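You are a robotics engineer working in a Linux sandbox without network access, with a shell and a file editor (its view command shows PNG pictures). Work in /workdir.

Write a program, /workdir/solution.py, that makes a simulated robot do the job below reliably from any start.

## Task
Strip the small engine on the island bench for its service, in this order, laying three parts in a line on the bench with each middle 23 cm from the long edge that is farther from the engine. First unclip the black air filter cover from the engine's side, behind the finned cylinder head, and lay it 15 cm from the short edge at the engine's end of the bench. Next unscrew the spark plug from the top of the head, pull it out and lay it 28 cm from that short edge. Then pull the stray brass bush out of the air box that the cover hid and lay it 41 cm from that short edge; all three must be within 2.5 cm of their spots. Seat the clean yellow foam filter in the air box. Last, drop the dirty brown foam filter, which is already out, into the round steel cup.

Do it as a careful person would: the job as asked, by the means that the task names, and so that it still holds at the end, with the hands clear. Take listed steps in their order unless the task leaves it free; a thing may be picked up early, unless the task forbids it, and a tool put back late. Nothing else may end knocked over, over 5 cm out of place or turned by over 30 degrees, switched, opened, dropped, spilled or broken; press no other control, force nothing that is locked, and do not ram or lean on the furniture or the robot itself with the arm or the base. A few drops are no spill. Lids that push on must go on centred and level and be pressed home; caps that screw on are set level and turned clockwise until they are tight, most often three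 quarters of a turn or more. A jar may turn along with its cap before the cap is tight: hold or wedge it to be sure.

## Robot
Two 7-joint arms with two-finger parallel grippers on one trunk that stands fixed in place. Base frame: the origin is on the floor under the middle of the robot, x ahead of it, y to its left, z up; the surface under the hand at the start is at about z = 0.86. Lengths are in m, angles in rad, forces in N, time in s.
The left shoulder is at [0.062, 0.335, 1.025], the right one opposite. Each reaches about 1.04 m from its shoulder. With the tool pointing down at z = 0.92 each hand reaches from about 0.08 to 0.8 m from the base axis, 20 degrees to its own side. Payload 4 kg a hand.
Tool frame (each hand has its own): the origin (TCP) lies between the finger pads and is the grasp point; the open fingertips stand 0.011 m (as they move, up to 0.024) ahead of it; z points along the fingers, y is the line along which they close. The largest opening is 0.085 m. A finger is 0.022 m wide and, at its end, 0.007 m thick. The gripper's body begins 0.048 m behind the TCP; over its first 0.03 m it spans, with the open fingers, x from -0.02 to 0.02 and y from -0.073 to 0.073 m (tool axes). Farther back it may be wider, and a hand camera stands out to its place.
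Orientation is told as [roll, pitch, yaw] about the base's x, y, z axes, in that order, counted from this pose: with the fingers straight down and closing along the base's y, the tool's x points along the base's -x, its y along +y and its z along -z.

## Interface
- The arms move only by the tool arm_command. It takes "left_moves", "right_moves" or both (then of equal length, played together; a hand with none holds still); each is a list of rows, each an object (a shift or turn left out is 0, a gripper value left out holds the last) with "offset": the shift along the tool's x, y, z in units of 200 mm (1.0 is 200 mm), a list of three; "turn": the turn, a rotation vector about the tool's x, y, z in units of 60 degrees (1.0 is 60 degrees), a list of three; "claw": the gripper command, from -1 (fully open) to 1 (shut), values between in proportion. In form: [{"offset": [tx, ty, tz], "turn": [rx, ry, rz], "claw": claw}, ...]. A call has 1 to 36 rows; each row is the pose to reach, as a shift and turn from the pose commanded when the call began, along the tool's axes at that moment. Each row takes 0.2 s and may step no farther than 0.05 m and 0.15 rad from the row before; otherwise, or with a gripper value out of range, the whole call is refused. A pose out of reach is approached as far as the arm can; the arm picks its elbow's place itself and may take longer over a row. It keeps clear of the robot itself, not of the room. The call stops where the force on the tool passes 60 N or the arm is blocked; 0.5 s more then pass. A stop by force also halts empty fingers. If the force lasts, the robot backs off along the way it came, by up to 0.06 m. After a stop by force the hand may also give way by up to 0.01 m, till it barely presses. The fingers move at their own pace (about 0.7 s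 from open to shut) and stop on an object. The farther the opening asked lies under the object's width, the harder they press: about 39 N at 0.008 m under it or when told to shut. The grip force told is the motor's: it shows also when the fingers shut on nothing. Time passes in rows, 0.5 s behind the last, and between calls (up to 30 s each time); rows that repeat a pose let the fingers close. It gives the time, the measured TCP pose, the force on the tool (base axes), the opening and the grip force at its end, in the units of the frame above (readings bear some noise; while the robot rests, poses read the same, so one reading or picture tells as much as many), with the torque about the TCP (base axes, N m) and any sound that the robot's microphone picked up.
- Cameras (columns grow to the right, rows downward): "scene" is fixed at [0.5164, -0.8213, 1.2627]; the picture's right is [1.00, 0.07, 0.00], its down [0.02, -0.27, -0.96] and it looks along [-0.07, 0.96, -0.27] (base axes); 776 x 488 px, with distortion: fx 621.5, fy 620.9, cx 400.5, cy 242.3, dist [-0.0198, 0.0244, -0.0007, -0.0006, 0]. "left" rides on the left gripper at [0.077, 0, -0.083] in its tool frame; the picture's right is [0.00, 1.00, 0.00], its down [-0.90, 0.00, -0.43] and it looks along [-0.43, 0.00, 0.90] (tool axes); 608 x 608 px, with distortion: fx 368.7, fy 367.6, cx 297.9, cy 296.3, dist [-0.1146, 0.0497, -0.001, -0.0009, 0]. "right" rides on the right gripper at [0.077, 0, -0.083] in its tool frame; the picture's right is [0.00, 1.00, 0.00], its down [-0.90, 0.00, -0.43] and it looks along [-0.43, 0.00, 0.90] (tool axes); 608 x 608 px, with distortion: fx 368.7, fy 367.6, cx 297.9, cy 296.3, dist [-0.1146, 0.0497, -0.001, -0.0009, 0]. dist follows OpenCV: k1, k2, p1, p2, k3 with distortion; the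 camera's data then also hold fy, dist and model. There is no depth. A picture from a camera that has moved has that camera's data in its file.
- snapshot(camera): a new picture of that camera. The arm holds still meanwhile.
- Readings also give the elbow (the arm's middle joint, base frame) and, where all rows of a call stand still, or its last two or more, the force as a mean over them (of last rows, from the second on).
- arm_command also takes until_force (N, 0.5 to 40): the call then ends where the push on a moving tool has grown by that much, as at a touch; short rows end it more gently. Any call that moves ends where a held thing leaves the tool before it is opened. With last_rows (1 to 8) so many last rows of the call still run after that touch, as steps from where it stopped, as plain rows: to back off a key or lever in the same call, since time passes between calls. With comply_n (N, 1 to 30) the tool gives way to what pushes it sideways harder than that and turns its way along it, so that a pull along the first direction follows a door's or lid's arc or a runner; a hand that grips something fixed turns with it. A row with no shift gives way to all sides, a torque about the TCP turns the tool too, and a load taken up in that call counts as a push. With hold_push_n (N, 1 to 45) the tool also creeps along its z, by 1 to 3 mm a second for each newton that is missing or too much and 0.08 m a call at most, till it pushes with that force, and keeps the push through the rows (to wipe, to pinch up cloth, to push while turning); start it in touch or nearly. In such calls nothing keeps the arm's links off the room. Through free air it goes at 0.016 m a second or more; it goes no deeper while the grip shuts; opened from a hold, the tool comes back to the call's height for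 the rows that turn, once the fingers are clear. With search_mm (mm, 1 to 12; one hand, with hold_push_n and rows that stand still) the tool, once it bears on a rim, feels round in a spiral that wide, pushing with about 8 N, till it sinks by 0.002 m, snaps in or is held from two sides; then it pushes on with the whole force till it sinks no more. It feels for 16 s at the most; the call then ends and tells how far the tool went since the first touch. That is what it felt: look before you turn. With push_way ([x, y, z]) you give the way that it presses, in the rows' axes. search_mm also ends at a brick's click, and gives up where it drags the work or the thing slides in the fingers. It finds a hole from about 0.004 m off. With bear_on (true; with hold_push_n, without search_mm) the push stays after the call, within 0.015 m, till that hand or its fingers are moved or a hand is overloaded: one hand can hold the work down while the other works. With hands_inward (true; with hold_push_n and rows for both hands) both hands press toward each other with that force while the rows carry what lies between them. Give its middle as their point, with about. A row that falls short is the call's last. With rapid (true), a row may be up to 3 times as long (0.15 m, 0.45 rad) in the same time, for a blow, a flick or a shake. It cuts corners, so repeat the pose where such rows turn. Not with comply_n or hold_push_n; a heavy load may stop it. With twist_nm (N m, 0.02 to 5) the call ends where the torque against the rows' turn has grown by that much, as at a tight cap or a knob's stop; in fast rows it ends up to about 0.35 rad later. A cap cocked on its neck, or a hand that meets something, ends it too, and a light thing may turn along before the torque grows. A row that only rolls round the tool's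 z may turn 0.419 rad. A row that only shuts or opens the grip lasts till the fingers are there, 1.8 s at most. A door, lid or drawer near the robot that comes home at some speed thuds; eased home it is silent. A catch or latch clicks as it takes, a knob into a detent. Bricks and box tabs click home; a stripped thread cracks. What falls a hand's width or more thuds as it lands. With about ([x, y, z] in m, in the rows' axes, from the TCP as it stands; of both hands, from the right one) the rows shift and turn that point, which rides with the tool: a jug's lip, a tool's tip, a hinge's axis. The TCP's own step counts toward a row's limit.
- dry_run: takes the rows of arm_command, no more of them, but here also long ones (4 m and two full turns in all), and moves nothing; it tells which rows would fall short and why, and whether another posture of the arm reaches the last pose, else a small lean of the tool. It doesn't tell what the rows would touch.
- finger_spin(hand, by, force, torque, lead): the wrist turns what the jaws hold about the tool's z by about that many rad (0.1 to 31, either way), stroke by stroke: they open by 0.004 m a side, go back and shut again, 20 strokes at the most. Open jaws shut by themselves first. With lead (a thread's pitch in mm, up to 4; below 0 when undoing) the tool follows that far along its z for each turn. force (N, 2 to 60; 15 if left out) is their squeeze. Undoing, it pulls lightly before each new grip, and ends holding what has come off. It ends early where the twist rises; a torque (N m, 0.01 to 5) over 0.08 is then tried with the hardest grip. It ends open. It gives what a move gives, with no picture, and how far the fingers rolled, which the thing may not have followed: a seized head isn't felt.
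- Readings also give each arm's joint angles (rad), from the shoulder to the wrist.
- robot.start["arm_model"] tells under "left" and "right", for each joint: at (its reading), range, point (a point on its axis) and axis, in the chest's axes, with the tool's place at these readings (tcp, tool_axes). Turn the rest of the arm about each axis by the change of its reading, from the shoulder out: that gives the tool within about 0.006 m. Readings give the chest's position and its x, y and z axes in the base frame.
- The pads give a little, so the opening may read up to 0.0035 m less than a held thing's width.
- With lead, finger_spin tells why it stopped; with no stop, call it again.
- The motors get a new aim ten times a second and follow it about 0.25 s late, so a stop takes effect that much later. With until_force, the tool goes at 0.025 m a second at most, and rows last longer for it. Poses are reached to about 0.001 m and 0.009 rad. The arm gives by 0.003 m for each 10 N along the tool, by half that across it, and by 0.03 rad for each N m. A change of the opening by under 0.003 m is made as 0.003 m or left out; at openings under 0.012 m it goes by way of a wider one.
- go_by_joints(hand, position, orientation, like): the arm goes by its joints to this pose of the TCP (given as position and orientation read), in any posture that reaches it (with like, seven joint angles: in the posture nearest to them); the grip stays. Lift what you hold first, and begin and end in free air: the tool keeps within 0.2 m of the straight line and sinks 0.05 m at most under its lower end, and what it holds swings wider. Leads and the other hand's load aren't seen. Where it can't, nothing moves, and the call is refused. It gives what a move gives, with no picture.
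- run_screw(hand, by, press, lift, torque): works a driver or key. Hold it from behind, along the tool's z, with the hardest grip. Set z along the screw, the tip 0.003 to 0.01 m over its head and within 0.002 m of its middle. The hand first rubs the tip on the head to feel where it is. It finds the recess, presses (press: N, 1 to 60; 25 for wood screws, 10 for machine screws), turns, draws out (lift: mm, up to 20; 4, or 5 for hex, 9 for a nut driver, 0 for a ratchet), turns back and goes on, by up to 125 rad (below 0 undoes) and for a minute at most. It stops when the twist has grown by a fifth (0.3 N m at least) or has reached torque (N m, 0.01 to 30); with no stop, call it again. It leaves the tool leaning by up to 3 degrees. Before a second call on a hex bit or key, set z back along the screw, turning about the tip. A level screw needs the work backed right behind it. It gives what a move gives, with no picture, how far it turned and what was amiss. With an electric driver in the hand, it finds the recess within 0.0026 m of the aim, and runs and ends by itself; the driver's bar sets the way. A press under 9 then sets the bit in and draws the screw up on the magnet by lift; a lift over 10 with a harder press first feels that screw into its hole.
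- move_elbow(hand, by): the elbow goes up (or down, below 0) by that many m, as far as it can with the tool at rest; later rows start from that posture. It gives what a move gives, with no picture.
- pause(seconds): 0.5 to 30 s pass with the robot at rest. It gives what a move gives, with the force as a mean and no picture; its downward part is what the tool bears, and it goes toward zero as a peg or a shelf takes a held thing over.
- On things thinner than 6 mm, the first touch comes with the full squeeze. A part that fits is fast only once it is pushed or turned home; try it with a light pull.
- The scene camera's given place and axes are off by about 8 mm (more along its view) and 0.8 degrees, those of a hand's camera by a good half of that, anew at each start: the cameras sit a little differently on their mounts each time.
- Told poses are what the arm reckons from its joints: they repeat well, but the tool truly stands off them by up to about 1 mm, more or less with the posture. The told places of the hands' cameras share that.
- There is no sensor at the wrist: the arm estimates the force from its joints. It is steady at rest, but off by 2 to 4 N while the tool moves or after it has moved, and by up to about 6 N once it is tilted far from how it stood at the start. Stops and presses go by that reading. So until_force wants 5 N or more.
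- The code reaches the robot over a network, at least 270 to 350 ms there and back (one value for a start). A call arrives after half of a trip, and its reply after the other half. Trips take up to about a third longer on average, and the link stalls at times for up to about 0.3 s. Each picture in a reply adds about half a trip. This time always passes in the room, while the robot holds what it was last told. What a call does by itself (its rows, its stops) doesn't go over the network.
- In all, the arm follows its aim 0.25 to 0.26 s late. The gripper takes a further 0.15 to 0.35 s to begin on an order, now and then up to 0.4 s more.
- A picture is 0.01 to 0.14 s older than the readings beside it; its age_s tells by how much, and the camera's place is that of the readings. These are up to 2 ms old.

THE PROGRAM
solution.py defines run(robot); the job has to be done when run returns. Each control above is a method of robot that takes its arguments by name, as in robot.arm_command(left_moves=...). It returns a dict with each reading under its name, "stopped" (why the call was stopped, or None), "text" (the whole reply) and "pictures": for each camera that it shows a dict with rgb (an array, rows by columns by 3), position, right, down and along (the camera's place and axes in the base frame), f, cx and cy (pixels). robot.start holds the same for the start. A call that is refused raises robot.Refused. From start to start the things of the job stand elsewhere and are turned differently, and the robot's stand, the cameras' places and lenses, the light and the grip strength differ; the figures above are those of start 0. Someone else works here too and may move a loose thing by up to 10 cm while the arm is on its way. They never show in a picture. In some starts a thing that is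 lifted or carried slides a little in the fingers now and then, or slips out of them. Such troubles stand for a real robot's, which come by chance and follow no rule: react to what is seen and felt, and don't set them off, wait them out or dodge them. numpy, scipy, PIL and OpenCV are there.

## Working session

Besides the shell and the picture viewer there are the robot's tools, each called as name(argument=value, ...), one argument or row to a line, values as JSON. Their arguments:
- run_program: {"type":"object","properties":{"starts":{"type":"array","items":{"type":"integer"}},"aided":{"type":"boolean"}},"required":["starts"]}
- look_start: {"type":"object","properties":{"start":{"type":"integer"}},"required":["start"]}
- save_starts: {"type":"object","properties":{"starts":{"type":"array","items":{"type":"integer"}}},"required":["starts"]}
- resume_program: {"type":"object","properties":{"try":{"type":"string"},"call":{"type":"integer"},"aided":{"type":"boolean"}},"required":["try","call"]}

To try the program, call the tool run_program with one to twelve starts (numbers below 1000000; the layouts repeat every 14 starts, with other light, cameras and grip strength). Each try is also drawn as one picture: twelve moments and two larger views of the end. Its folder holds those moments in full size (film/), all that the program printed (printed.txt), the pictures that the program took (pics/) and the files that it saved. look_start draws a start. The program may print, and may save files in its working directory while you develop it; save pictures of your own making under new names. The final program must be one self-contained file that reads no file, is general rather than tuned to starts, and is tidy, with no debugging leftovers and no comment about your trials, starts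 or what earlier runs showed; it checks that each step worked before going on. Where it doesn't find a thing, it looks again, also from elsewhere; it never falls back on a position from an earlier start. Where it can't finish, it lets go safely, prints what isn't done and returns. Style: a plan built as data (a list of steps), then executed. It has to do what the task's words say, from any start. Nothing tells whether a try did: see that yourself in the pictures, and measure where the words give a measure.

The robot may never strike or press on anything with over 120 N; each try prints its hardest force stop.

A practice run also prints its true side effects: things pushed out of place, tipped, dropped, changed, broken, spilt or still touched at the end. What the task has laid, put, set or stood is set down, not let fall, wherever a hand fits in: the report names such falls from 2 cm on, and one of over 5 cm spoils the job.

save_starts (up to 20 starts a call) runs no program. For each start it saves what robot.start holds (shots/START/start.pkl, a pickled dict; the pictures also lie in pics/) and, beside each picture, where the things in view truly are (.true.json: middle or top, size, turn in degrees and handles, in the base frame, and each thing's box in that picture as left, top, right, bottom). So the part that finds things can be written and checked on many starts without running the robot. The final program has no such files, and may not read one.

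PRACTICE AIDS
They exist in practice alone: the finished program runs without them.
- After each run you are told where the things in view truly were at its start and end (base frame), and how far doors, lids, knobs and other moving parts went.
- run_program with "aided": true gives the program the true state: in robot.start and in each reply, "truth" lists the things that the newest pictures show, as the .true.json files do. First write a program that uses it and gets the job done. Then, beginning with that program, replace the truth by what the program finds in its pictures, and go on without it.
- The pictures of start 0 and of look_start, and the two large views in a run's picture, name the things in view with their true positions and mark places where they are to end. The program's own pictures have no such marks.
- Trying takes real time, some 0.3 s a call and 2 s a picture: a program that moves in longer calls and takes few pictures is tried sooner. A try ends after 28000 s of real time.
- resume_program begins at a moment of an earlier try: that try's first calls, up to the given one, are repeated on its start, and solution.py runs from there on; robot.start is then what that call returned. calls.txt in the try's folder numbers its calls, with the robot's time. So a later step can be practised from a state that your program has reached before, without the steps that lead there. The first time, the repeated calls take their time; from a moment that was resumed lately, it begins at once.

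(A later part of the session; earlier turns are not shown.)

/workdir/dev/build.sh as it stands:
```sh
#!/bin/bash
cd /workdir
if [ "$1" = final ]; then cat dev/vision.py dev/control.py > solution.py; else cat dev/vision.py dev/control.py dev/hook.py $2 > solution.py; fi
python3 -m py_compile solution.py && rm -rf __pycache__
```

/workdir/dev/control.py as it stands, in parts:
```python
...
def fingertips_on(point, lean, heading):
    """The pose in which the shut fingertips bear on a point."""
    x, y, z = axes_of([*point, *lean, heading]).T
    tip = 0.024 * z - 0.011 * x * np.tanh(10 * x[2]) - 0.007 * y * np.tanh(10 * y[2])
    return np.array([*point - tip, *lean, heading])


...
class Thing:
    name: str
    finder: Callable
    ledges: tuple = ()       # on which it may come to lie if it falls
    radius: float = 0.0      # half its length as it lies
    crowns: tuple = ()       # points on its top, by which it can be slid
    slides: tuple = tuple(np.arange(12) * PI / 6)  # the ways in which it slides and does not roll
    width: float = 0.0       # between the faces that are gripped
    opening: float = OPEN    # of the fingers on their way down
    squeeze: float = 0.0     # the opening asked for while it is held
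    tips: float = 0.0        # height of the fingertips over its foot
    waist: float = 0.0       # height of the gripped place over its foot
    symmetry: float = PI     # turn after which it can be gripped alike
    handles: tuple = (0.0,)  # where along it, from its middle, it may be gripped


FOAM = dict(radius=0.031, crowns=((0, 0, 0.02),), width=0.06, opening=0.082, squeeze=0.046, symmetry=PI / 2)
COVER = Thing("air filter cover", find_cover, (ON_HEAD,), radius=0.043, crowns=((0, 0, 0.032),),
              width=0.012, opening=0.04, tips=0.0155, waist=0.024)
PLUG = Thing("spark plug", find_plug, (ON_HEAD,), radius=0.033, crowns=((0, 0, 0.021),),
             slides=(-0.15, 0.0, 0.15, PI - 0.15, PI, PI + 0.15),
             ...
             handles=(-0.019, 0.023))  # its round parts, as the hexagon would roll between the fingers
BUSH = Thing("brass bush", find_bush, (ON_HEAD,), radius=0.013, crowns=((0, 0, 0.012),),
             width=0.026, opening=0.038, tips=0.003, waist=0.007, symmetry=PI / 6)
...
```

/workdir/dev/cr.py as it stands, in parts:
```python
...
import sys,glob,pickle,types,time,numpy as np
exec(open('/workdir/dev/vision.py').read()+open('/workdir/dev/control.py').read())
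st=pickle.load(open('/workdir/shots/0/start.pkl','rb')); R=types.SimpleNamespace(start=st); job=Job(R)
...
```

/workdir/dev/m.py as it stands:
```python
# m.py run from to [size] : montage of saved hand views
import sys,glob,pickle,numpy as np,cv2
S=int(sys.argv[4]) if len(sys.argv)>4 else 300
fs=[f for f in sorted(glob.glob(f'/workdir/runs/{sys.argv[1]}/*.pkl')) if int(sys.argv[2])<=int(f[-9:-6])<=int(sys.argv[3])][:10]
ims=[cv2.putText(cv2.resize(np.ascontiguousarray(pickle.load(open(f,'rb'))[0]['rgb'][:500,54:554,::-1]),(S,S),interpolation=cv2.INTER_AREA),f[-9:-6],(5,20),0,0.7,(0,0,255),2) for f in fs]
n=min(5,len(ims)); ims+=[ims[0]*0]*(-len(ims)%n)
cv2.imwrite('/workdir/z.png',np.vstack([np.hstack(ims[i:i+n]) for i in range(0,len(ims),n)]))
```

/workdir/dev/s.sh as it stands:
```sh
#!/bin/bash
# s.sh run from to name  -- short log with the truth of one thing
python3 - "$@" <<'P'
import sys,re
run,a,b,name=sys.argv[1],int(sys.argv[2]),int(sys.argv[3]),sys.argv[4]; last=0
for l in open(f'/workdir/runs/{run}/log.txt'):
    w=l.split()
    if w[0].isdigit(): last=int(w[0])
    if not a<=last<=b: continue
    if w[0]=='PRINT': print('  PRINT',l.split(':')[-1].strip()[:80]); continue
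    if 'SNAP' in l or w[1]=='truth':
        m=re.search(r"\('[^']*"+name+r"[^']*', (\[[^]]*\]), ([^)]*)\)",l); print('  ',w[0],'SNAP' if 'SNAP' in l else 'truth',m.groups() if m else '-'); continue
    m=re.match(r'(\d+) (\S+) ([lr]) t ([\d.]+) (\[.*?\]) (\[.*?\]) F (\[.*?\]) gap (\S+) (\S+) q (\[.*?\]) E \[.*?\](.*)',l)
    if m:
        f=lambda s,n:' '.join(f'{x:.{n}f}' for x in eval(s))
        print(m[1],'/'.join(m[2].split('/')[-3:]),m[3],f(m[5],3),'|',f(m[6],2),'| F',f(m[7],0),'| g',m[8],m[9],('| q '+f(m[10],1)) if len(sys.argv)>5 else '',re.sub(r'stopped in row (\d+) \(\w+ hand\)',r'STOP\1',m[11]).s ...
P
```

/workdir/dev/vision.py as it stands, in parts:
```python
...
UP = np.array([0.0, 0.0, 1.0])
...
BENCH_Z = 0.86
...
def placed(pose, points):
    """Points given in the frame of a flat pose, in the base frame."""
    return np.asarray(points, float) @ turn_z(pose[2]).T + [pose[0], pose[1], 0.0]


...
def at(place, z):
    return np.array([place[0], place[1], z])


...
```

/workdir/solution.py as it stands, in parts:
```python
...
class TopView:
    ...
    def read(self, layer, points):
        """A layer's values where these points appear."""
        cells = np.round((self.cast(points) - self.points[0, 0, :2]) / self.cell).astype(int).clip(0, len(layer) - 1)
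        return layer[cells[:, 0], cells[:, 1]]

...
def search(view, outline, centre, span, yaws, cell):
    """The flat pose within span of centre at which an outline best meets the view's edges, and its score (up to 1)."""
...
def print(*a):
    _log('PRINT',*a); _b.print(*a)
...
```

run_program(
  starts=[106,107,108,109,110,111],
  aided=true,
)

```text
start 106: the program ran to its end; ended at 440 s after 232 calls; force stops 0; side effects: air cover was dropped, not set down; spare bush20 was dropped, not set down; old plug was dropped, not set down; picture: runs/042_start106/film.png
truly, at the start (base frame, m): air filter cover middle [0.53, 0.305, 1.036], turned 0.0 degrees; island bench top top [1.0, 0.07, 0.86], turned 0.0 degrees; sooty spark plug middle [0.42, 0.27, 1.067], turned 0.0 degrees; new foam air filter middle [0.32, 0.05, 0.872]; engine air box top [0.53, 0.305, 0.989], turned 0.0 degrees; dirty foam air filter middle [0.72, -0.2, 0.872]; steel parts cup middle [0.396, -0.255, 0.885], turned 103.0 degrees; back left head bolt middle [0.376, 0.314, 1.051], turned to 240.0 degrees (shut 0.0, open 240.0); front left head bolt middle [0.376, 0.226, 1.051], turned to 150.0 degrees (shut 0.0, open 240.0); front right head bolt middle [0.464, 0.226, 1.051], turned to 150.0 degrees (shut 0.0, open 240.0); back right head bolt middle [0.464, 0.314, 1.051], turned to 240.0 degrees (shut 0.0, open 240.0); oil filler cap middle [0.508, 0.215, 0.991], turned 0.0 degrees
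truly, at the end (base frame, m): air filter cover middle [0.352, -0.101, 0.876], turned 3.0 degrees; sooty spark plug middle [0.483, -0.103, 0.87], turned 52.0 degrees; bronze bush middle [0.609, -0.1, 0.866], turned 170.0 degrees; new foam air filter middle [0.532, 0.305, 1.001]; engine air box top [0.53, 0.305, 0.989], turned 0.0 degrees; dirty foam air filter middle [0.397, -0.256, 0.875]; steel parts cup middle [0.396, -0.255, 0.885], turned 103.0 degrees; back left head bolt middle [0.376, 0.314, 1.051], turned to 240.0 degrees (shut 0.0, open 240.0); back right head bolt middle [0.464, 0.314, 1.051], turned to 240.0 degrees (shut 0.0, open 240.0); front left head bolt middle [0.376, 0.226, 1.051], turned to 150.0 degrees (shut 0.0, open 240.0); front right head bolt middle [0.464, 0.226, 1.051], turned to 150.0 degrees (shut 0.0, open 240.0); engine flywheel middle [0.328, 0.27, 0.937], turned to 0.0 degrees (shut 0.0, open 360.0); oil filler cap middle [0.508, 0.215, 0.991], turned 0.0 degrees
truly, parts that move: back left head bolt turns from 0 (shut) to 240 (open) degrees: 240 at the start, 240 to 240 on the way, 240 at the end; front left head bolt turns from 0 (shut) to 240 (open) degrees: 150 at the start, 150 to 150 on the way, 150 at the end; front right head bolt turns from 0 (shut) to 240 (open) degrees: 150 at the start, 150 to 150 on the way, 150 at the end; back right head bolt turns from 0 (shut) to 240 (open) degrees: 240 at the start, 240 to 240 on the way, 240 at the end; engine flywheel turns from 0 (shut) to 360 (open) degrees: 0 at the start, 0 to 0 on the way, 0 at the end; front left wheel nut turns from 0 (shut) to 240 (open) degrees: 150 at the start, 150 to 150 on the way, 150 at the end; back left wheel nut turns from 0 (shut) to 240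 (open) degrees: 240 at the start, 240 to 240 on the way, 240 at the end; front right wheel nut turns from 0 (shut) to 240 (open) degrees: 240 at the start, 240 to 240 on the way, 240 at the end
DROP filter cover 15/30 to [([0.168, -0.194, 0.882], 0)]
DROP spark 9/20 to [([0.039, -0.141, 0.873], 92)]
DROP bush 6/25 to [([0.224, -0.002, 0.866], 0)]
DROP new foam 6/28 to [([0.041, -0.192, 0.876], None)]
DROP dirty 1/18 to [([0.279, -0.478, 0.872], None)]

start 107: the program ran to its end; ended at 439 s after 229 calls; force stops 0; side effects: air cover was dropped, not set down; spare bush20 was dropped, not set down; old plug was dropped, not set down; picture: runs/042_start107/film.png
truly, at the start (base frame, m): air filter cover middle [0.58, 0.405, 1.036], turned 0.0 degrees; island bench top top [1.05, 0.17, 0.86], turned 0.0 degrees; sooty spark plug middle [0.47, 0.37, 1.067], turned 0.0 degrees; new foam air filter middle [0.37, 0.15, 0.872]; engine air box top [0.58, 0.405, 0.989], turned 0.0 degrees; dirty foam air filter middle [0.77, -0.1, 0.872]; steel parts cup middle [0.619, -0.176, 0.885], turned -81.0 degrees; back left head bolt middle [0.426, 0.414, 1.051], turned to 240.0 degrees (shut 0.0, open 240.0); back right head bolt middle [0.514, 0.414, 1.051], turned to 240.0 degrees (shut 0.0, open 240.0); front left head bolt middle [0.426, 0.326, 1.051], turned to 150.0 degrees (shut 0.0, open 240.0); engine flywheel middle [0.378, 0.37, 0.937], turned to 0.0 degrees (shut 0.0, open 360.0)
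truly, at the end (base frame, m): air filter cover middle [0.404, 0.0, 0.876], turned -3.0 degrees; sooty spark plug middle [0.533, 0.004, 0.87], turned 179.0 degrees; bronze bush middle [0.662, 0.002, 0.866], turned 168.0 degrees; new foam air filter middle [0.582, 0.405, 1.001]; engine air box top [0.58, 0.405, 0.989], turned 0.0 degrees; dirty foam air filter middle [0.62, -0.177, 0.875]; steel parts cup middle [0.619, -0.176, 0.885], turned -81.0 degrees; back left head bolt middle [0.426, 0.414, 1.051], turned to 240.0 degrees (shut 0.0, open 240.0); front left head bolt middle [0.426, 0.326, 1.051], turned to 150.0 degrees (shut 0.0, open 240.0); back right head bolt middle [0.514, 0.414, 1.051], turned to 240.0 degrees (shut 0.0, open 240.0); front right head bolt middle [0.514, 0.326, 1.051], turned to 150.0 degrees (shut 0.0, open 240.0); engine flywheel middle [0.378, 0.37, 0.937], turned to 0.0 degrees (shut 0.0, open 360.0); oil filler cap middle [0.558, 0.315, 0.991], turned 0.0 degrees; hex nut middle [0.29, 0.305, 0.868], turned 180.0 degrees; nut bin middle [0.29, 0.27, 0.88], turned 180.0 degrees; hex nut middle [0.29, 0.272, 0.868], turned -160.0 degrees
truly, parts that move: back left head bolt turns from 0 (shut) to 240 (open) degrees: 240 at the start, 240 to 240 on the way, 240 at the end; back right head bolt turns from 0 (shut) to 240 (open) degrees: 240 at the start, 240 to 240 on the way, 240 at the end; front left head bolt turns from 0 (shut) to 240 (open) degrees: 150 at the start, 150 to 150 on the way, 150 at the end; engine flywheel turns from 0 (shut) to 360 (open) degrees: 0 at the start, 0 to 0 on the way, 0 at the end; front right head bolt turns from 0 (shut) to 240 (open) degrees: 150 at the start, 150 to 150 on the way, 150 at the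 end; front left wheel nut turns from 0 (shut) to 240 (open) degrees: 150 at the start, 150 to 150 on the way, 150 at the end; back left wheel nut turns from 0 (shut) to 240 (open) degrees: 240 at the start, 240 to 240 on the way, 240 at the end; front right wheel nut turns from 0 (shut) to 240 (open) degrees: 240 at the start, 240 to 240 on the way, 240 at the end
DROP filter cover 16/30 to [([0.152, -0.206, 0.881], 1)]
DROP spark 7/20 to [([0.03, -0.145, 0.87], 99)]
DROP bush 6/25 to [([0.223, -0.008, 0.866], 0)]
DROP new foam 7/28 to [([0.081, -0.176, 0.879], None)]
DROP dirty 9/13 to [([0.041, -0.582, 0.872], None)]

start 108: the program ran to its end; ended at 699 s after 359 calls; force stops 0; side effects: spare bush20 was dropped, not set down; old plug was dropped, not set down; air cover was dropped, not set down; picture: runs/042_start108/film.png
truly, at the start (base frame, m): air filter cover middle [0.53, 0.355, 1.036], turned 0.0 degrees; island bench top top [1.0, 0.12, 0.86], turned 0.0 degrees; sooty spark plug middle [0.42, 0.32, 1.067], turned 0.0 degrees; new foam air filter middle [0.32, 0.1, 0.872]; engine air box top [0.53, 0.355, 0.989], turned 0.0 degrees; dirty foam air filter middle [0.72, -0.15, 0.872]; steel parts cup middle [0.335, -0.174, 0.885], turned -125.0 degrees; front left head bolt middle [0.376, 0.276, 1.051], turned to 150.0 degrees (shut 0.0, open 240.0); front right head bolt middle [0.464, 0.276, 1.051], turned to 150.0 degrees (shut 0.0, open 240.0); back left head bolt middle [0.376, 0.364, 1.051], turned to 240.0 degrees (shut 0.0, open 240.0); back right head bolt middle [0.464, 0.364, 1.051], turned to 240.0 degrees (shut 0.0, open 240.0); oil filler cap middle [0.508, 0.265, 0.991], turned 0.0 degrees; engine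 flywheel middle [0.328, 0.32, 0.937], turned to 0.0 degrees (shut 0.0, open 360.0); nut bin middle [0.24, 0.22, 0.88], turned 180.0 degrees; hex nut middle [0.24, 0.189, 0.868], turned -140.0 degrees; hex nut middle [0.24, 0.222, 0.868], turned -160.0 degrees
truly, at the end (base frame, m): air filter cover middle [0.352, -0.053, 0.876], turned -2.0 degrees; sooty spark plug middle [0.48, -0.052, 0.87], turned 83.0 degrees; bronze bush middle [0.611, -0.052, 0.866], turned 164.0 degrees; new foam air filter middle [0.514, 0.351, 1.022]; engine air box top [0.53, 0.355, 0.989], turned 0.0 degrees; dirty foam air filter middle [0.338, -0.172, 0.875]; steel parts cup middle [0.335, -0.174, 0.885], turned -125.0 degrees; back left head bolt middle [0.376, 0.364, 1.051], turned to 240.0 degrees (shut 0.0, open 240.0); back right head bolt middle [0.464, 0.364, 1.051], turned to 240.0 degrees (shut 0.0, open 240.0); front left head bolt middle [0.376, 0.276, 1.051], turned to 150.0 degrees (shut 0.0, open 240.0); front right head bolt middle [0.464, 0.276, 1.051], turned to 150.0 degrees (shut 0.0, open 240.0); engine flywheel middle [0.328, 0.32, 0.937], turned to 0.0 degrees (shut 0.0, open 360.0); oil filler cap middle [0.508, 0.265, 0.991], turned 0.0 degrees; hex nut middle [0.24, 0.255, 0.868], turned 180.0 degrees; nut bin middle [0.24, 0.22, 0.88], turned 180.0 degrees; hex nut middle [0.24, 0.222, 0.868], turned -160.0 degrees
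truly, parts that move: front left head bolt turns from 0 (shut) to 240 (open) degrees: 150 at the start, 150 to 150 on the way, 150 at the end; front right head bolt turns from 0 (shut) to 240 (open) degrees: 150 at the start, 150 to 150 on the way, 150 at the end; back left head bolt turns from 0 (shut) to 240 (open) degrees: 240 at the start, 240 to 240 on the way, 240 at the end; back right head bolt turns from 0 (shut) to 240 (open) degrees: 240 at the start, 240 to 240 on the way, 240 at the end; engine flywheel turns from 0 (shut) to 360 (open) degrees: 0 at the start, 0 to 0 on the way, 0 at the end; front left wheel nut turns from 0 (shut) to 240 (open) degrees: 150 at the start, 150 to 150 on the way, 150 at the end; back left wheel nut turns from 0 (shut) to 240 (open) degrees: 240 at the start, 240 to 240 on the way, 240 at the end; front right wheel nut turns from 0 (shut) to 240 (open) degrees: 240 at the start, 240 to 240 on the way, 240 at the end
DROP filter cover 16/30 to [([0.153, -0.207, 0.881], 1)]
DROP spark 4/20 to [([0.102, -0.203, 0.87], 90)]
DROP bush 8/25 to [([0.218, -0.079, 0.866], 0)]
DROP new foam 22/28 to [([0.094, 0.032, 1.022], None)]
the clean filter was not found
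the clean filter was not found
the clean filter was not found
the clean filter was not found
the clean filter was not found
FAILED seat the clean fil
DROP dirty 3/5 to [([-0.082, -0.491, 0.875], None)]

start 109: the program ran to its end; ended at 409 s after 210 calls; force stops 0; side effects: old plug was dropped, not set down; air cover was dropped, not set down; spare bush20 was dropped, not set down; picture: runs/042_start109/film.png
truly, at the start (base frame, m): air filter cover middle [0.58, 0.355, 1.036], turned 0.0 degrees; island bench top top [1.05, 0.12, 0.86], turned 0.0 degrees; sooty spark plug middle [0.47, 0.32, 1.067], turned 0.0 degrees; new foam air filter middle [0.37, 0.1, 0.872]; engine air box top [0.58, 0.355, 0.989], turned 0.0 degrees; dirty foam air filter middle [0.77, -0.15, 0.872]; steel parts cup middle [0.337, -0.17, 0.885], turned -11.0 degrees; back left head bolt middle [0.426, 0.364, 1.051], turned to 240.0 degrees (shut 0.0, open 240.0); back right head bolt middle [0.514, 0.364, 1.051], turned to 240.0 degrees (shut 0.0, open 240.0); front left head bolt middle [0.426, 0.276, 1.051], turned to 150.0 degrees (shut 0.0, open 240.0); front right head bolt middle [0.514, 0.276, 1.051], turned to 150.0 degrees (shut 0.0, open 240.0); engine flywheel middle [0.378, 0.32, 0.937], turned to 0.0 degrees (shut 0.0, open 360.0)
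truly, at the end (base frame, m): air filter cover middle [0.401, -0.048, 0.876], turned 3.0 degrees; island bench top top [1.05, 0.12, 0.86], turned 0.0 degrees; sooty spark plug middle [0.531, -0.047, 0.87], turned 133.0 degrees; bronze bush middle [0.658, -0.048, 0.866], turned 167.0 degrees; new foam air filter middle [0.582, 0.356, 1.001]; engine air box top [0.58, 0.355, 0.989], turned 0.0 degrees; dirty foam air filter middle [0.338, -0.171, 0.875]; steel parts cup middle [0.337, -0.17, 0.885], turned -11.0 degrees; back left head bolt middle [0.426, 0.364, 1.051], turned to 240.0 degrees (shut 0.0, open 240.0); back right head bolt middle [0.514, 0.364, 1.051], turned to 240.0 degrees (shut 0.0, open 240.0); front left head bolt middle [0.426, 0.276, 1.051], turned to 150.0 degrees (shut 0.0, open 240.0); front right head bolt middle [0.514, 0.276, 1.051], turned to 150.0 degrees (shut 0.0, open 240.0); engine flywheel middle [0.378, 0.32, 0.937], turned to 0.0 degrees (shut 0.0, open 360.0); oil filler cap middle [0.558, 0.265, 0.991], turned 0.0 degrees; hex nut middle [0.29, 0.255, 0.868], turned 180.0 degrees; nut bin middle [0.29, 0.22, 0.88], turned 180.0 degrees
truly, parts that move: back left head bolt turns from 0 (shut) to 240 (open) degrees: 240 at the start, 240 to 240 on the way, 240 at the end; back right head bolt turns from 0 (shut) to 240 (open) degrees: 240 at the start, 240 to 240 on the way, 240 at the end; front left head bolt turns from 0 (shut) to 240 (open) degrees: 150 at the start, 150 to 150 on the way, 150 at the end; front right head bolt turns from 0 (shut) to 240 (open) degrees: 150 at the start, 150 to 150 on the way, 150 at the end; engine flywheel turns from 0 (shut) to 360 (open) degrees: 0 at the start, 0 to 0 on the way, 0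 at the end; front left wheel nut turns from 0 (shut) to 240 (open) degrees: 150 at the start, 150 to 150 on the way, 150 at the end; back left wheel nut turns from 0 (shut) to 240 (open) degrees: 240 at the start, 240 to 240 on the way, 240 at the end; grease gun lever turns from 0 (shut) to 14 (open) degrees: -0 at the start, -0 to -0 on the way, -0 at the end
DROP filter cover 12/30 to [([0.194, -0.182, 0.882], 0)]
DROP spark 2/20 to [([-0.078, -0.287, 0.87], 90)]
DROP bush 6/25 to [([0.221, 0.001, 0.866], 0)]
DROP new foam 9/29 to [([0.107, -0.177, 0.879], None)]

start 110: the program ran to its end; ended at 442 s after 232 calls; force stops 0; side effects: spare bush20 was dropped, not set down; air cover was dropped, not set down; old plug was dropped, not set down; picture: runs/042_start110/film.png
truly, at the start (base frame, m): air filter cover middle [0.53, 0.305, 1.036], turned 0.0 degrees; island bench top top [1.0, 0.07, 0.86], turned 0.0 degrees; sooty spark plug middle [0.42, 0.27, 1.067], turned 0.0 degrees; new foam air filter middle [0.32, 0.05, 0.872]; engine air box top [0.53, 0.305, 0.989], turned 0.0 degrees; dirty foam air filter middle [0.72, -0.2, 0.872]; steel parts cup middle [0.464, -0.265, 0.885], turned 167.0 degrees; front left head bolt middle [0.376, 0.226, 1.051], turned to 150.0 degrees (shut 0.0, open 240.0); back left head bolt middle [0.376, 0.314, 1.051], turned to 240.0 degrees (shut 0.0, open 240.0); front right head bolt middle [0.464, 0.226, 1.051], turned to 150.0 degrees (shut 0.0, open 240.0); back right head bolt middle [0.464, 0.314, 1.051], turned to 240.0 degrees (shut 0.0, open 240.0); oil filler cap middle [0.508, 0.215, 0.991], turned 0.0 degrees; engine flywheel middle [0.328, 0.27, 0.937], turned to 0.0 degrees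 (shut 0.0, open 360.0); nut bin middle [0.24, 0.17, 0.88], turned 180.0 degrees; hex nut middle [0.24, 0.205, 0.868], turned 180.0 degrees; hex nut middle [0.24, 0.172, 0.868], turned -160.0 degrees
truly, at the end (base frame, m): air filter cover middle [0.352, -0.1, 0.876], turned 2.0 degrees; sooty spark plug middle [0.477, -0.099, 0.87], turned -11.0 degrees; bronze bush middle [0.61, -0.101, 0.866], turned 158.0 degrees; new foam air filter middle [0.532, 0.302, 1.001]; engine air box top [0.53, 0.305, 0.989], turned 0.0 degrees; dirty foam air filter middle [0.464, -0.265, 0.875]; steel parts cup middle [0.464, -0.265, 0.885], turned 167.0 degrees; back left head bolt middle [0.376, 0.314, 1.051], turned to 240.0 degrees (shut 0.0, open 240.0); back right head bolt middle [0.464, 0.314, 1.051], turned to 240.0 degrees (shut 0.0, open 240.0); front left head bolt middle [0.376, 0.226, 1.051], turned to 150.0 degrees (shut 0.0, open 240.0); front right head bolt middle [0.464, 0.226, 1.051], turned to 150.0 degrees (shut 0.0, open 240.0); engine flywheel middle [0.328, 0.27, 0.937], turned to 0.0 degrees (shut 0.0, open 360.0); oil filler cap middle [0.508, 0.215, 0.991], turned 0.0 degrees; hex nut middle [0.24, 0.205, 0.868], turned 180.0 degrees
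truly, parts that move: front left head bolt turns from 0 (shut) to 240 (open) degrees: 150 at the start, 150 to 150 on the way, 150 at the end; back left head bolt turns from 0 (shut) to 240 (open) degrees: 240 at the start, 240 to 240 on the way, 240 at the end; front right head bolt turns from 0 (shut) to 240 (open) degrees: 150 at the start, 150 to 150 on the way, 150 at the end; back right head bolt turns from 0 (shut) to 240 (open) degrees: 240 at the start, 240 to 240 on the way, 240 at the end; engine flywheel turns from 0 (shut) to 360 (open) degrees: 0 at the start, 0 to 0 on the way, 0 at the end; front left wheel nut turns from 0 (shut) to 240 (open) degrees: 150 at the start, 150 to 150 on the way, 150 at the end; back left wheel nut turns from 0 (shut) to 240 (open) degrees: 240 at the start, 240 to 240 on the way, 240 at the end; front right wheel nut turns from 0 (shut) to 240 (open) degrees: 240 at the start, 240 to 240 on the way, 240 at the end
DROP filter cover 14/30 to [([0.176, -0.193, 0.882], 0)]
DROP spark 7/20 to [([0.119, -0.138, 0.873], 106)]
DROP bush 10/25 to [([0.214, -0.128, 0.866], 0)]
DROP new foam 11/28 to [([0.2, -0.162, 0.877], None)]

start 111: the program ran to its end; ended at 414 s after 209 calls; force stops 0; side effects: spare bush20 was dropped, not set down; air cover was dropped, not set down; picture: runs/042_start111/film.png
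truly, at the start (base frame, m): air filter cover middle [0.53, 0.355, 1.036], turned 0.0 degrees; island bench top top [1.0, 0.12, 0.86], turned 0.0 degrees; sooty spark plug middle [0.42, 0.32, 1.067], turned 0.0 degrees; new foam air filter middle [0.32, 0.1, 0.872]; engine air box top [0.53, 0.355, 0.989], turned 0.0 degrees; dirty foam air filter middle [0.72, -0.15, 0.872]; steel parts cup middle [0.554, -0.183, 0.885], turned 132.0 degrees; back left head bolt middle [0.376, 0.364, 1.051], turned to 240.0 degrees (shut 0.0, open 240.0); back right head bolt middle [0.464, 0.364, 1.051], turned to 240.0 degrees (shut 0.0, open 240.0); front left head bolt middle [0.376, 0.276, 1.051], turned to 150.0 degrees (shut 0.0, open 240.0); front right head bolt middle [0.464, 0.276, 1.051], turned to 150.0 degrees (shut 0.0, open 240.0); oil filler cap middle [0.508, 0.265, 0.991], turned 0.0 degrees; engine flywheel middle [0.328, 0.32, 0.937], turned to 0.0 degrees (shut 0.0, open 360.0)
truly, at the end (base frame, m): air filter cover middle [0.351, -0.048, 0.876], turned 5.0 degrees; sooty spark plug middle [0.484, -0.045, 0.87], turned 162.0 degrees; bronze bush middle [0.613, -0.049, 0.866], turned 153.0 degrees; new foam air filter middle [0.53, 0.353, 1.001]; engine air box top [0.53, 0.355, 0.989], turned 0.0 degrees; dirty foam air filter middle [0.554, -0.181, 0.875]; steel parts cup middle [0.554, -0.183, 0.885], turned 132.0 degrees; back left head bolt middle [0.376, 0.364, 1.051], turned to 240.0 degrees (shut 0.0, open 240.0); back right head bolt middle [0.464, 0.364, 1.051], turned to 240.0 degrees (shut 0.0, open 240.0); front left head bolt middle [0.376, 0.276, 1.051], turned to 150.0 degrees (shut 0.0, open 240.0); front right head bolt middle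 [0.464, 0.276, 1.051], turned to 150.0 degrees (shut 0.0, open 240.0); engine flywheel middle [0.328, 0.32, 0.937], turned to 0.0 degrees (shut 0.0, open 360.0); oil filler cap middle [0.508, 0.265, 0.991], turned 0.0 degrees; hex nut middle [0.24, 0.255, 0.868], turned 180.0 degrees; nut bin middle [0.24, 0.22, 0.88], turned 180.0 degrees; hex nut middle [0.24, 0.222, 0.868], turned -160.0 degrees
truly, parts that move: back left head bolt turns from 0 (shut) to 240 (open) degrees: 240 at the start, 240 to 240 on the way, 240 at the end; back right head bolt turns from 0 (shut) to 240 (open) degrees: 240 at the start, 240 to 240 on the way, 240 at the end; front left head bolt turns from 0 (shut) to 240 (open) degrees: 150 at the start, 150 to 150 on the way, 150 at the end; front right head bolt turns from 0 (shut) to 240 (open) degrees: 150 at the start, 150 to 150 on the way, 150 at the end; engine flywheel turns from 0 (shut) to 360 (open) degrees: 0 at the start, 0 to 0 on the way, 0 at the end; front left wheel nut turns from 0 (shut) to 240 (open) degrees: 150 at the start, 150 to 150 on the way, 150 at the end; back left wheel nut turns from 0 (shut) to 240 (open) degrees: 240 at the start, 240 to 240 on the way, 240 at the end; front right wheel nut turns from 0 (shut) to 240 (open) degrees: 240 at the start, 240 to 240 on the way, 240 at the end
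DROP filter cover 15/30 to [([0.156, -0.201, 0.882], 1)]
DROP spark 11/20 to [([0.059, -0.149, 0.873], 92)]
DROP bush 12/25 to [([0.22, -0.18, 0.872], 0)]
DROP new foam 8/28 to [([0.103, -0.176, 0.879], None)]
```

```bash
cd /workdir && awk '/^[0-9]/{n=$1} /^PRINT/{print n, $0}' runs/042_start108/log.txt | cut -c1-80 | sed -n 7,12p; grep -c LEANCUT runs/042*/log.txt | tr '\n' ' '; n=$(awk '/^[0-9]/{n=$1} /^PRINT DROP new/{print n}' runs/042_start108/log.txt); python3 dev/m.py 042_start108 $n $((n+14)) 400; dev/s.sh 042_start108 $n $((n+14)) "new foam" | cut -c1-140
```

```text
148 PRINT DROP new foam 22/28 to [([0.094, 0.032, 1.022], None)]
151 PRINT the clean filter slipped out of the fingers
189 PRINT the clean filter was not found
225 PRINT the clean filter was not found
261 PRINT the clean filter was not found
297 PRINT the clean filter was not found
runs/042_start106/log.txt:0 runs/042_start107/log.txt:0 runs/042_start108/log.txt:0 runs/042_start109/log.txt:0 runs/042_start110/log.txt:0 runs/042_start111/log.txt:0 148 seat_filter/_drop_travel/grip l 0.530 0.355 1.130 | 0.00 0.00 3.14 | F 2 1 -0 | g 0.0462 0.1  
  PRINT PRINT DROP new foam 22/28 to [([0.094, 0.032, 1.022], None)]
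151 _drop_travel/check_load/grip l 0.530 0.355 1.130 | 0.00 0.00 3.14 | F 2 1 -1 | g 0.0462 0.1  
  PRINT PRINT the clean filter slipped out of the fingers
152 back_off/move l 0.530 0.355 1.131 | 0.00 0.00 3.14 | F 1 2 -0 | g 0.0462 0.2  
153 _drop_travel/travel/move l 0.455 0.353 1.131 | -0.00 0.15 -3.14 | F 1 0 -1 | g 0.0462 0.0  
154 look_at/look/grip l 0.455 0.353 1.131 | -0.01 0.15 -3.14 | F 1 0 -1 | g 0.0851 0.0  
   155 SNAP ('[0.514, 0.351, 1.022]', 'None')
156 _drop_travel/travel/move l 0.472 0.313 1.169 | 0.11 0.10 -2.23 | F -0 -0 -1 | g 0.0851 0.0  
   157 SNAP ('[0.514, 0.351, 1.022]', 'None')
158 _drop_travel/travel/move l 0.474 0.395 1.140 | -0.12 0.09 2.24 | F -0 0 -0 | g 0.0851 0.2  
   159 SNAP ('[0.514, 0.351, 1.022]', 'None')
160 _drop_travel/travel/move l 0.451 0.351 1.131 | -0.00 0.15 -3.09 | F 2 0 -0 | g 0.0851 0.0  
   161 SNAP ('[0.514, 0.351, 1.022]', 'None')
162 _drop_travel/travel/move l 0.439 0.338 1.131 | -0.00 0.15 -3.14 | F 1 0 0 | g 0.0851 0.0  
```

View /workdir/z.png

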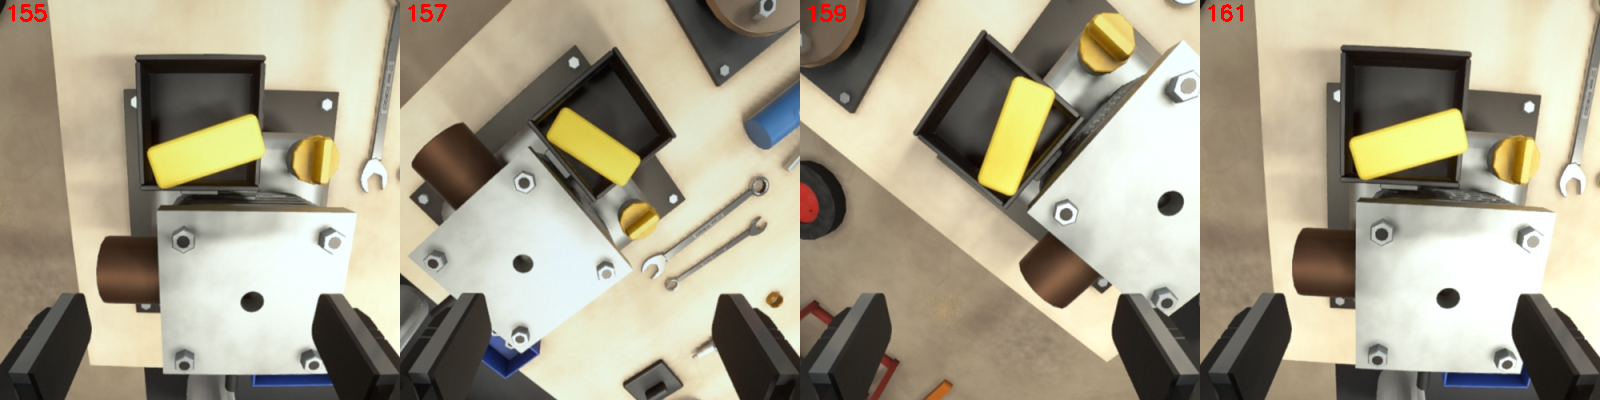

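```bash
cd /workdir && ls runs | awk -F_ '{print $1}' | uniq -c | awk '{printf "%s:%s ",$2,$1}'; echo; ls runs/02[0-3]*/*.pkl 2>/dev/null | wc -l; timeout 560 python3 dev/cr.py 'runs/01[5-9]*/*.pkl' 'runs/02[0-3]*/*.pkl' 'runs/042*/*.pkl' 2>&1 | cut -c1-170 | tail -40
```

```text
002:1 003:1 004:1 005:4 006:6 007:2 008:10 009:6 010:4 011:6 012:2 013:1 014:10 015:1 016:6 017:1 018:1 019:1 020:6 021:7 022:7 023:3 024:4 025:7 026:7 027:1 028:10 029:1 030:1 031:1 032:1 033:1 034:1 035:1 036:1 037:1 038:1 039:1 040:1 041:6 042:6 
230
air filter cover 46 [0. 0. 0.]
brass bush 7 [0. 0. 0.]
clean filter 23 [0.   0.65 1.25]
    1.25 042_start107/163_l.pkl (0.08, -0.18) 0.05 
    0.75 042_start109/160_l.pkl (0.11, -0.18) 0.12 
    0.75 042_start111/160_l.pkl (0.1, -0.18) -0.07 
dirty filter 22 [0.   0.   0.25]
spark plug 38 [0.    0.575 1.5  ]
    0.75 042_start107/096_l.pkl (0.03, -0.15) -1.54 
    0.75 042_start109/093_l.pkl (-0.08, -0.29) 0.76 
    0.75 042_start110/106_l.pkl (0.12, -0.14) -1.84 
    1.5 042_start111/091_l.pkl (0.06, -0.15) -1.84 
```

```bash
cd /workdir && dev/build.sh final && python3 - <<'P'
import ast,re,collections
s=open('solution.py').read(); t=ast.parse(s)
names=collections.Counter(re.findall(r'[A-Za-z_]\w*',s))
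defs=[n.name for n in ast.walk(t) if isinstance(n,(ast.FunctionDef,ast.ClassDef))]+[x.id for n in ast.walk(t) if isinstance(n,ast.Assign) for y in n.targets for x in ast.walk(y) if isinstance(x,ast.Name)]+[a.asname or a.name for n in ast.walk(t) if isinstance(n,(ast.Import,ast.ImportFrom)) for a in n.names]
print('unused:',sorted({d for d in defs if names[d]<2})); print(len(s.splitlines()),max(map(len,s.splitlines())))
print([l for l in s.splitlines() if re.search(r'\b(open\(|pickle|truth|debug|trial|TODO)',l)])
P
sed -n '/^class Surroundings/,/^    def set_down/p' solution.py | sed -n '1,18p;50,72p;128,175p'
```

```text
unused: ['run']
1228 120
[]
class Surroundings:
    """What a top view shows round a loose thing, and the room that this leaves an arm's hand."""

    def __init__(self, job, arm, thing, pose, top):
        self.job, self.arm, self.thing, self.pose, self.top = job, arm, thing, pose, top
        self.clutter, self.room = clutter(top), room_to_bin(top)
        self.ahead = arm.bearing(pose)

    def clearance(self, pose, gap=0.0):
        """How far the hand keeps off the engine and the bin on its approach to a pose; below 0 if it cuts in."""
        steps, hand = self.job.approach(self.arm, pose), hand_balls(gap)
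        balls = np.vstack([step[:3] + hand[:, :3] @ axes_of(step).T for step in steps])
        room = [outside(local(self.job.site.engine, balls), block) for block in ENGINE_BLOCKS]
        beside_bin = self.top.read(self.room, balls * (1 - UP) + BENCH_Z * UP)
        room.append(np.hypot(beside_bin, (balls[:, 2] - BIN_RIM_Z).clip(0)))
        return np.min(room - np.tile(hand[:, 3], len(steps)))

    def admits(self, pose):
        return math.log1p(self.clearest_grip(shift=turn_z(way) @ [length, 0.0, 0.0])[0]) + 3 * barred + 3 * length

    def way_out(self):
        """The hand's pose on the thing's top, and the shift that slides it to a roomy place."""
        slides = product(np.add(self.pose[2], self.thing.slides), (0.04, 0.08, 0.12))
        slides = sorted((self.hindrance(way, length), way, length) for way, length in slides)
        shifts = [turn_z(way) @ [length, 0.0, 0.0] for hindrance, way, length in slides[:6] if hindrance < math.inf]
        leans = [(0.0, 0.0), *0.25 * AROUND[::3], *0.45 * AROUND[::3], *0.65 * AROUND[::3]]
        starts = [fingertips_on(placed(self.pose, crown) + BENCH_Z * UP, lean, self.ahead + spin)
                  for lean, spin, crown in product(leans, np.arange(-2.4, 2.5, 0.3), self.thing.crowns)]
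        starts = sorted(filter(self.admits, starts), key=lambda start: (
            lean_of(start) + 0.05 * abs(start[5] - self.ahead) - 30 * min(0.005, self.clearance(start))))
        for shift, start in product(shifts, starts):
            if all(self.admits(shifted(start, share * shift)) for share in (0.25, 0.5, 0.75, 1.0)):
                return start, shift
        raise Setback(f"the {self.thing.name} lies out of the fingers' reach")


class Job:
    def __init__(self, robot):
        self.site = Site()
        self.overviews = []
        self.last_place = {}  # where each loose thing was last seen or held
        hints = [self.last_place[thing]] if thing in self.last_place else []
        grid = [place for place in placed(self.site.bench, SEARCH_GRID)
                if apart(place, arm.shoulder) < 0.9 and apart(place, self.other(arm).rest) > 0.22]
        for place in hints + sorted(grid, key=partial(apart, (hints or [arm.aim])[0])):
            pose, top = self.find(thing, self.look_at(arm, at(place, BENCH_Z), 0.29))
            if pose is not None:
                break
        return pose, top

    def slide_clear(self, arm, place):
        """Slides a thing out of a cramped place under the shut fingertips."""
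        start, shift = place.way_out()
        way_in = self.approach(arm, lifted(start, 0.018))
        self.travel(arm, way_in[0])
        arm.grip(0.0)
        if arm.move(*way_in, touch=8):
            arm.drag(start, shift)
        arm.move(*self.approach(arm, arm.aim)[::-1])
        self.last_place[place.thing] = place.pose + shift

    def approach(self, arm, pose):
        """The poses on the way to a low one: from a safe height to straight behind it, then along the fingers."""
        near = shifted(pose, -0.09 * axes_of(pose)[:, 2])
        high = self.made_safe(arm, arm.stance(near[:3], near[5]))
        return [*np.linspace(high, near, 5), *np.linspace(near, pose, 4)[1:]]

    def fetch(self, arm, thing, heading=None):
        """Picks up a loose thing, after a last look from close over it; gives False if it is nowhere."""
        pose, top = self.locate(arm, thing)
        for _ in range(4):
            if pose is None:
                return False
            place = Surroundings(self, arm, thing, pose, top)
            crowding, heading, _ = place.clearest_grip(heading)
            if crowding > CRAMPED and top.z == BENCH_Z:
                self.slide_clear(arm, place)
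                pose, top = self.locate(arm, thing)
                continue
            expected, level, hover = pose, top.z, lifted(grasp_pose(arm, thing, at(pose, top.z), heading), 0.08)
            self.travel(arm, hover)
            pose, top = self.find(thing, arm.look())
            if pose is None:
                pose, top = self.locate(arm, thing)
                self.travel(arm, hover)
            if pose is not None and top.z == level and apart(pose, expected) < UNMOVED:
                self.home.setdefault(thing, pose)
                _, heading, handle = Surroundings(self, arm, thing, pose, top).clearest_grip(heading)
                take(arm, thing, at(pose, top.z), heading, handle=handle)
```

```bash
cd /workdir && python3 - <<'P'
s=open('dev/control.py').read()
def rep(a,b):
    global s
    assert s.count(a)==1,a
    s=s.replace(a,b)
rep("    crowns: tuple = ()       # points on its top, by which it can be slid\n","    height: float = 0.0      # as it lies\n")
rep("crowns=((0, 0, 0.02),)","height=0.02")
rep("crowns=((0, 0, 0.032),)","height=0.032")
rep("crowns=((0, 0, 0.021),)","height=0.021")
rep("crowns=((0, 0, 0.012),)","height=0.012")
rep('''        starts = [fingertips_on(placed(self.pose, crown) + BENCH_Z * UP, lean, self.ahead + spin)
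                  for lean, spin, crown in product(leans, np.arange(-2.4, 2.5, 0.3), self.thing.crowns)]
''','''        starts = [fingertips_on(at(self.pose, BENCH_Z + self.thing.height), lean, self.ahead + spin)
                  for lean, spin in product(leans, np.arange(-2.4, 2.5, 0.3))]
''')
open('dev/control.py','w').write(s)
P
python3 dev/cr.py 'runs/036*/*.pkl' 'runs/039*/*.pkl' 2>&1 | cut -c1-170 | tail; sed -n '/^class Thing/,/^CRAMPED/p' dev/control.py; dev/build.sh final; md5sum solution.py; cp solution.py dev/solution_v5.py; cp dev/control.py dev/control_v5.py; cp dev/vision.py dev/vision_v5.py
```

```text
brass bush 6 [12.73 24.53 25.39]
    25.39 039_start103/021_l.pkl (0.13, -0.07) -1.37 lean [ 0.45  0.   -1.35] by [-0.09 -0.08] 0.4s
    2.5 039_start103/048_l.pkl (0.11, -0.13) -1.28 lean [ 0.    0.   -0.85] by [-0.08 -0.02] 0.4s
spark plug 9 [ 0.    3.45 17.25]
    17.25 036_start221/023_l.pkl (-0.14, -0.08) -1.58 lean [ 0.18 -0.18 -0.34] by [-0.   -0.12] 0.3s
class Thing:
    name: str
    finder: Callable
    ledges: tuple = ()       # on which it may come to lie if it falls
    radius: float = 0.0      # half its length as it lies
    height: float = 0.0      # as it lies
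    slides: tuple = tuple(np.arange(12) * PI / 6)  # the ways in which it slides and does not roll
    width: float = 0.0       # between the faces that are gripped
    opening: float = OPEN    # of the fingers on their way down
    squeeze: float = 0.0     # the opening asked for while it is held
    tips: float = 0.0        # height of the fingertips over its foot
    waist: float = 0.0       # height of the gripped place over its foot
    symmetry: float = PI     # turn after which it can be gripped alike
    handles: tuple = (0.0,)  # where along it, from its middle, it may be gripped


FOAM = dict(radius=0.031, height=0.02, width=0.06, opening=0.082, squeeze=0.046, symmetry=PI / 2)
COVER = Thing("air filter cover", find_cover, (ON_HEAD,), radius=0.043, height=0.032,
              width=0.012, opening=0.04, tips=0.0155, waist=0.024)
PLUG = Thing("spark plug", find_plug, (ON_HEAD,), radius=0.033, height=0.021,
             slides=(-0.15, 0.0, 0.15, PI - 0.15, PI, PI + 0.15),
             width=0.019, opening=0.038, tips=0.002, waist=0.01,
             handles=(-0.019, 0.023))  # its round parts, as the hexagon would roll between the fingers
BUSH = Thing("brass bush", find_bush, (ON_HEAD,), radius=0.013, height=0.012,
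             width=0.026, opening=0.038, tips=0.003, waist=0.007, symmetry=PI / 6)
CLEAN_FOAM = Thing("clean filter", find_clean_foam, (ON_HEAD, ON_BOX), tips=0.013, waist=0.018, **FOAM)
DIRTY_FOAM = Thing("dirty filter", find_dirty_foam, tips=0.007, waist=0.014, **FOAM)
CUP = Thing("steel cup", find_cup)

CARRY_Z, OVER_ENGINE_Z, FREE_AIR_Z = BENCH_Z + 0.105, HEAD_Z + 0.085, HEAD_Z + 0.17
ENGINE_ZONE = ((-0.20, -0.17), (0.24, 0.24))
WAY_ROUND_ENGINE = [(0.215, 0.035, 0), (0.215, -0.16, 0)]  # over open bench, from the air box on
SEARCH_GRID = [*product((0.13, 0.32, 0.51), (0.12, 0.28, 0.44, 0.62), [0]), (0.06, 0.56, 0), (0.24, 0.76, 0)]
UNMOVED = 0.015
CRAMPED = 1.5  # the crowding beyond which a thing is slid clear before it is gripped
f66dc167a2a6e63b596a75f1205188ef  solution.py
```

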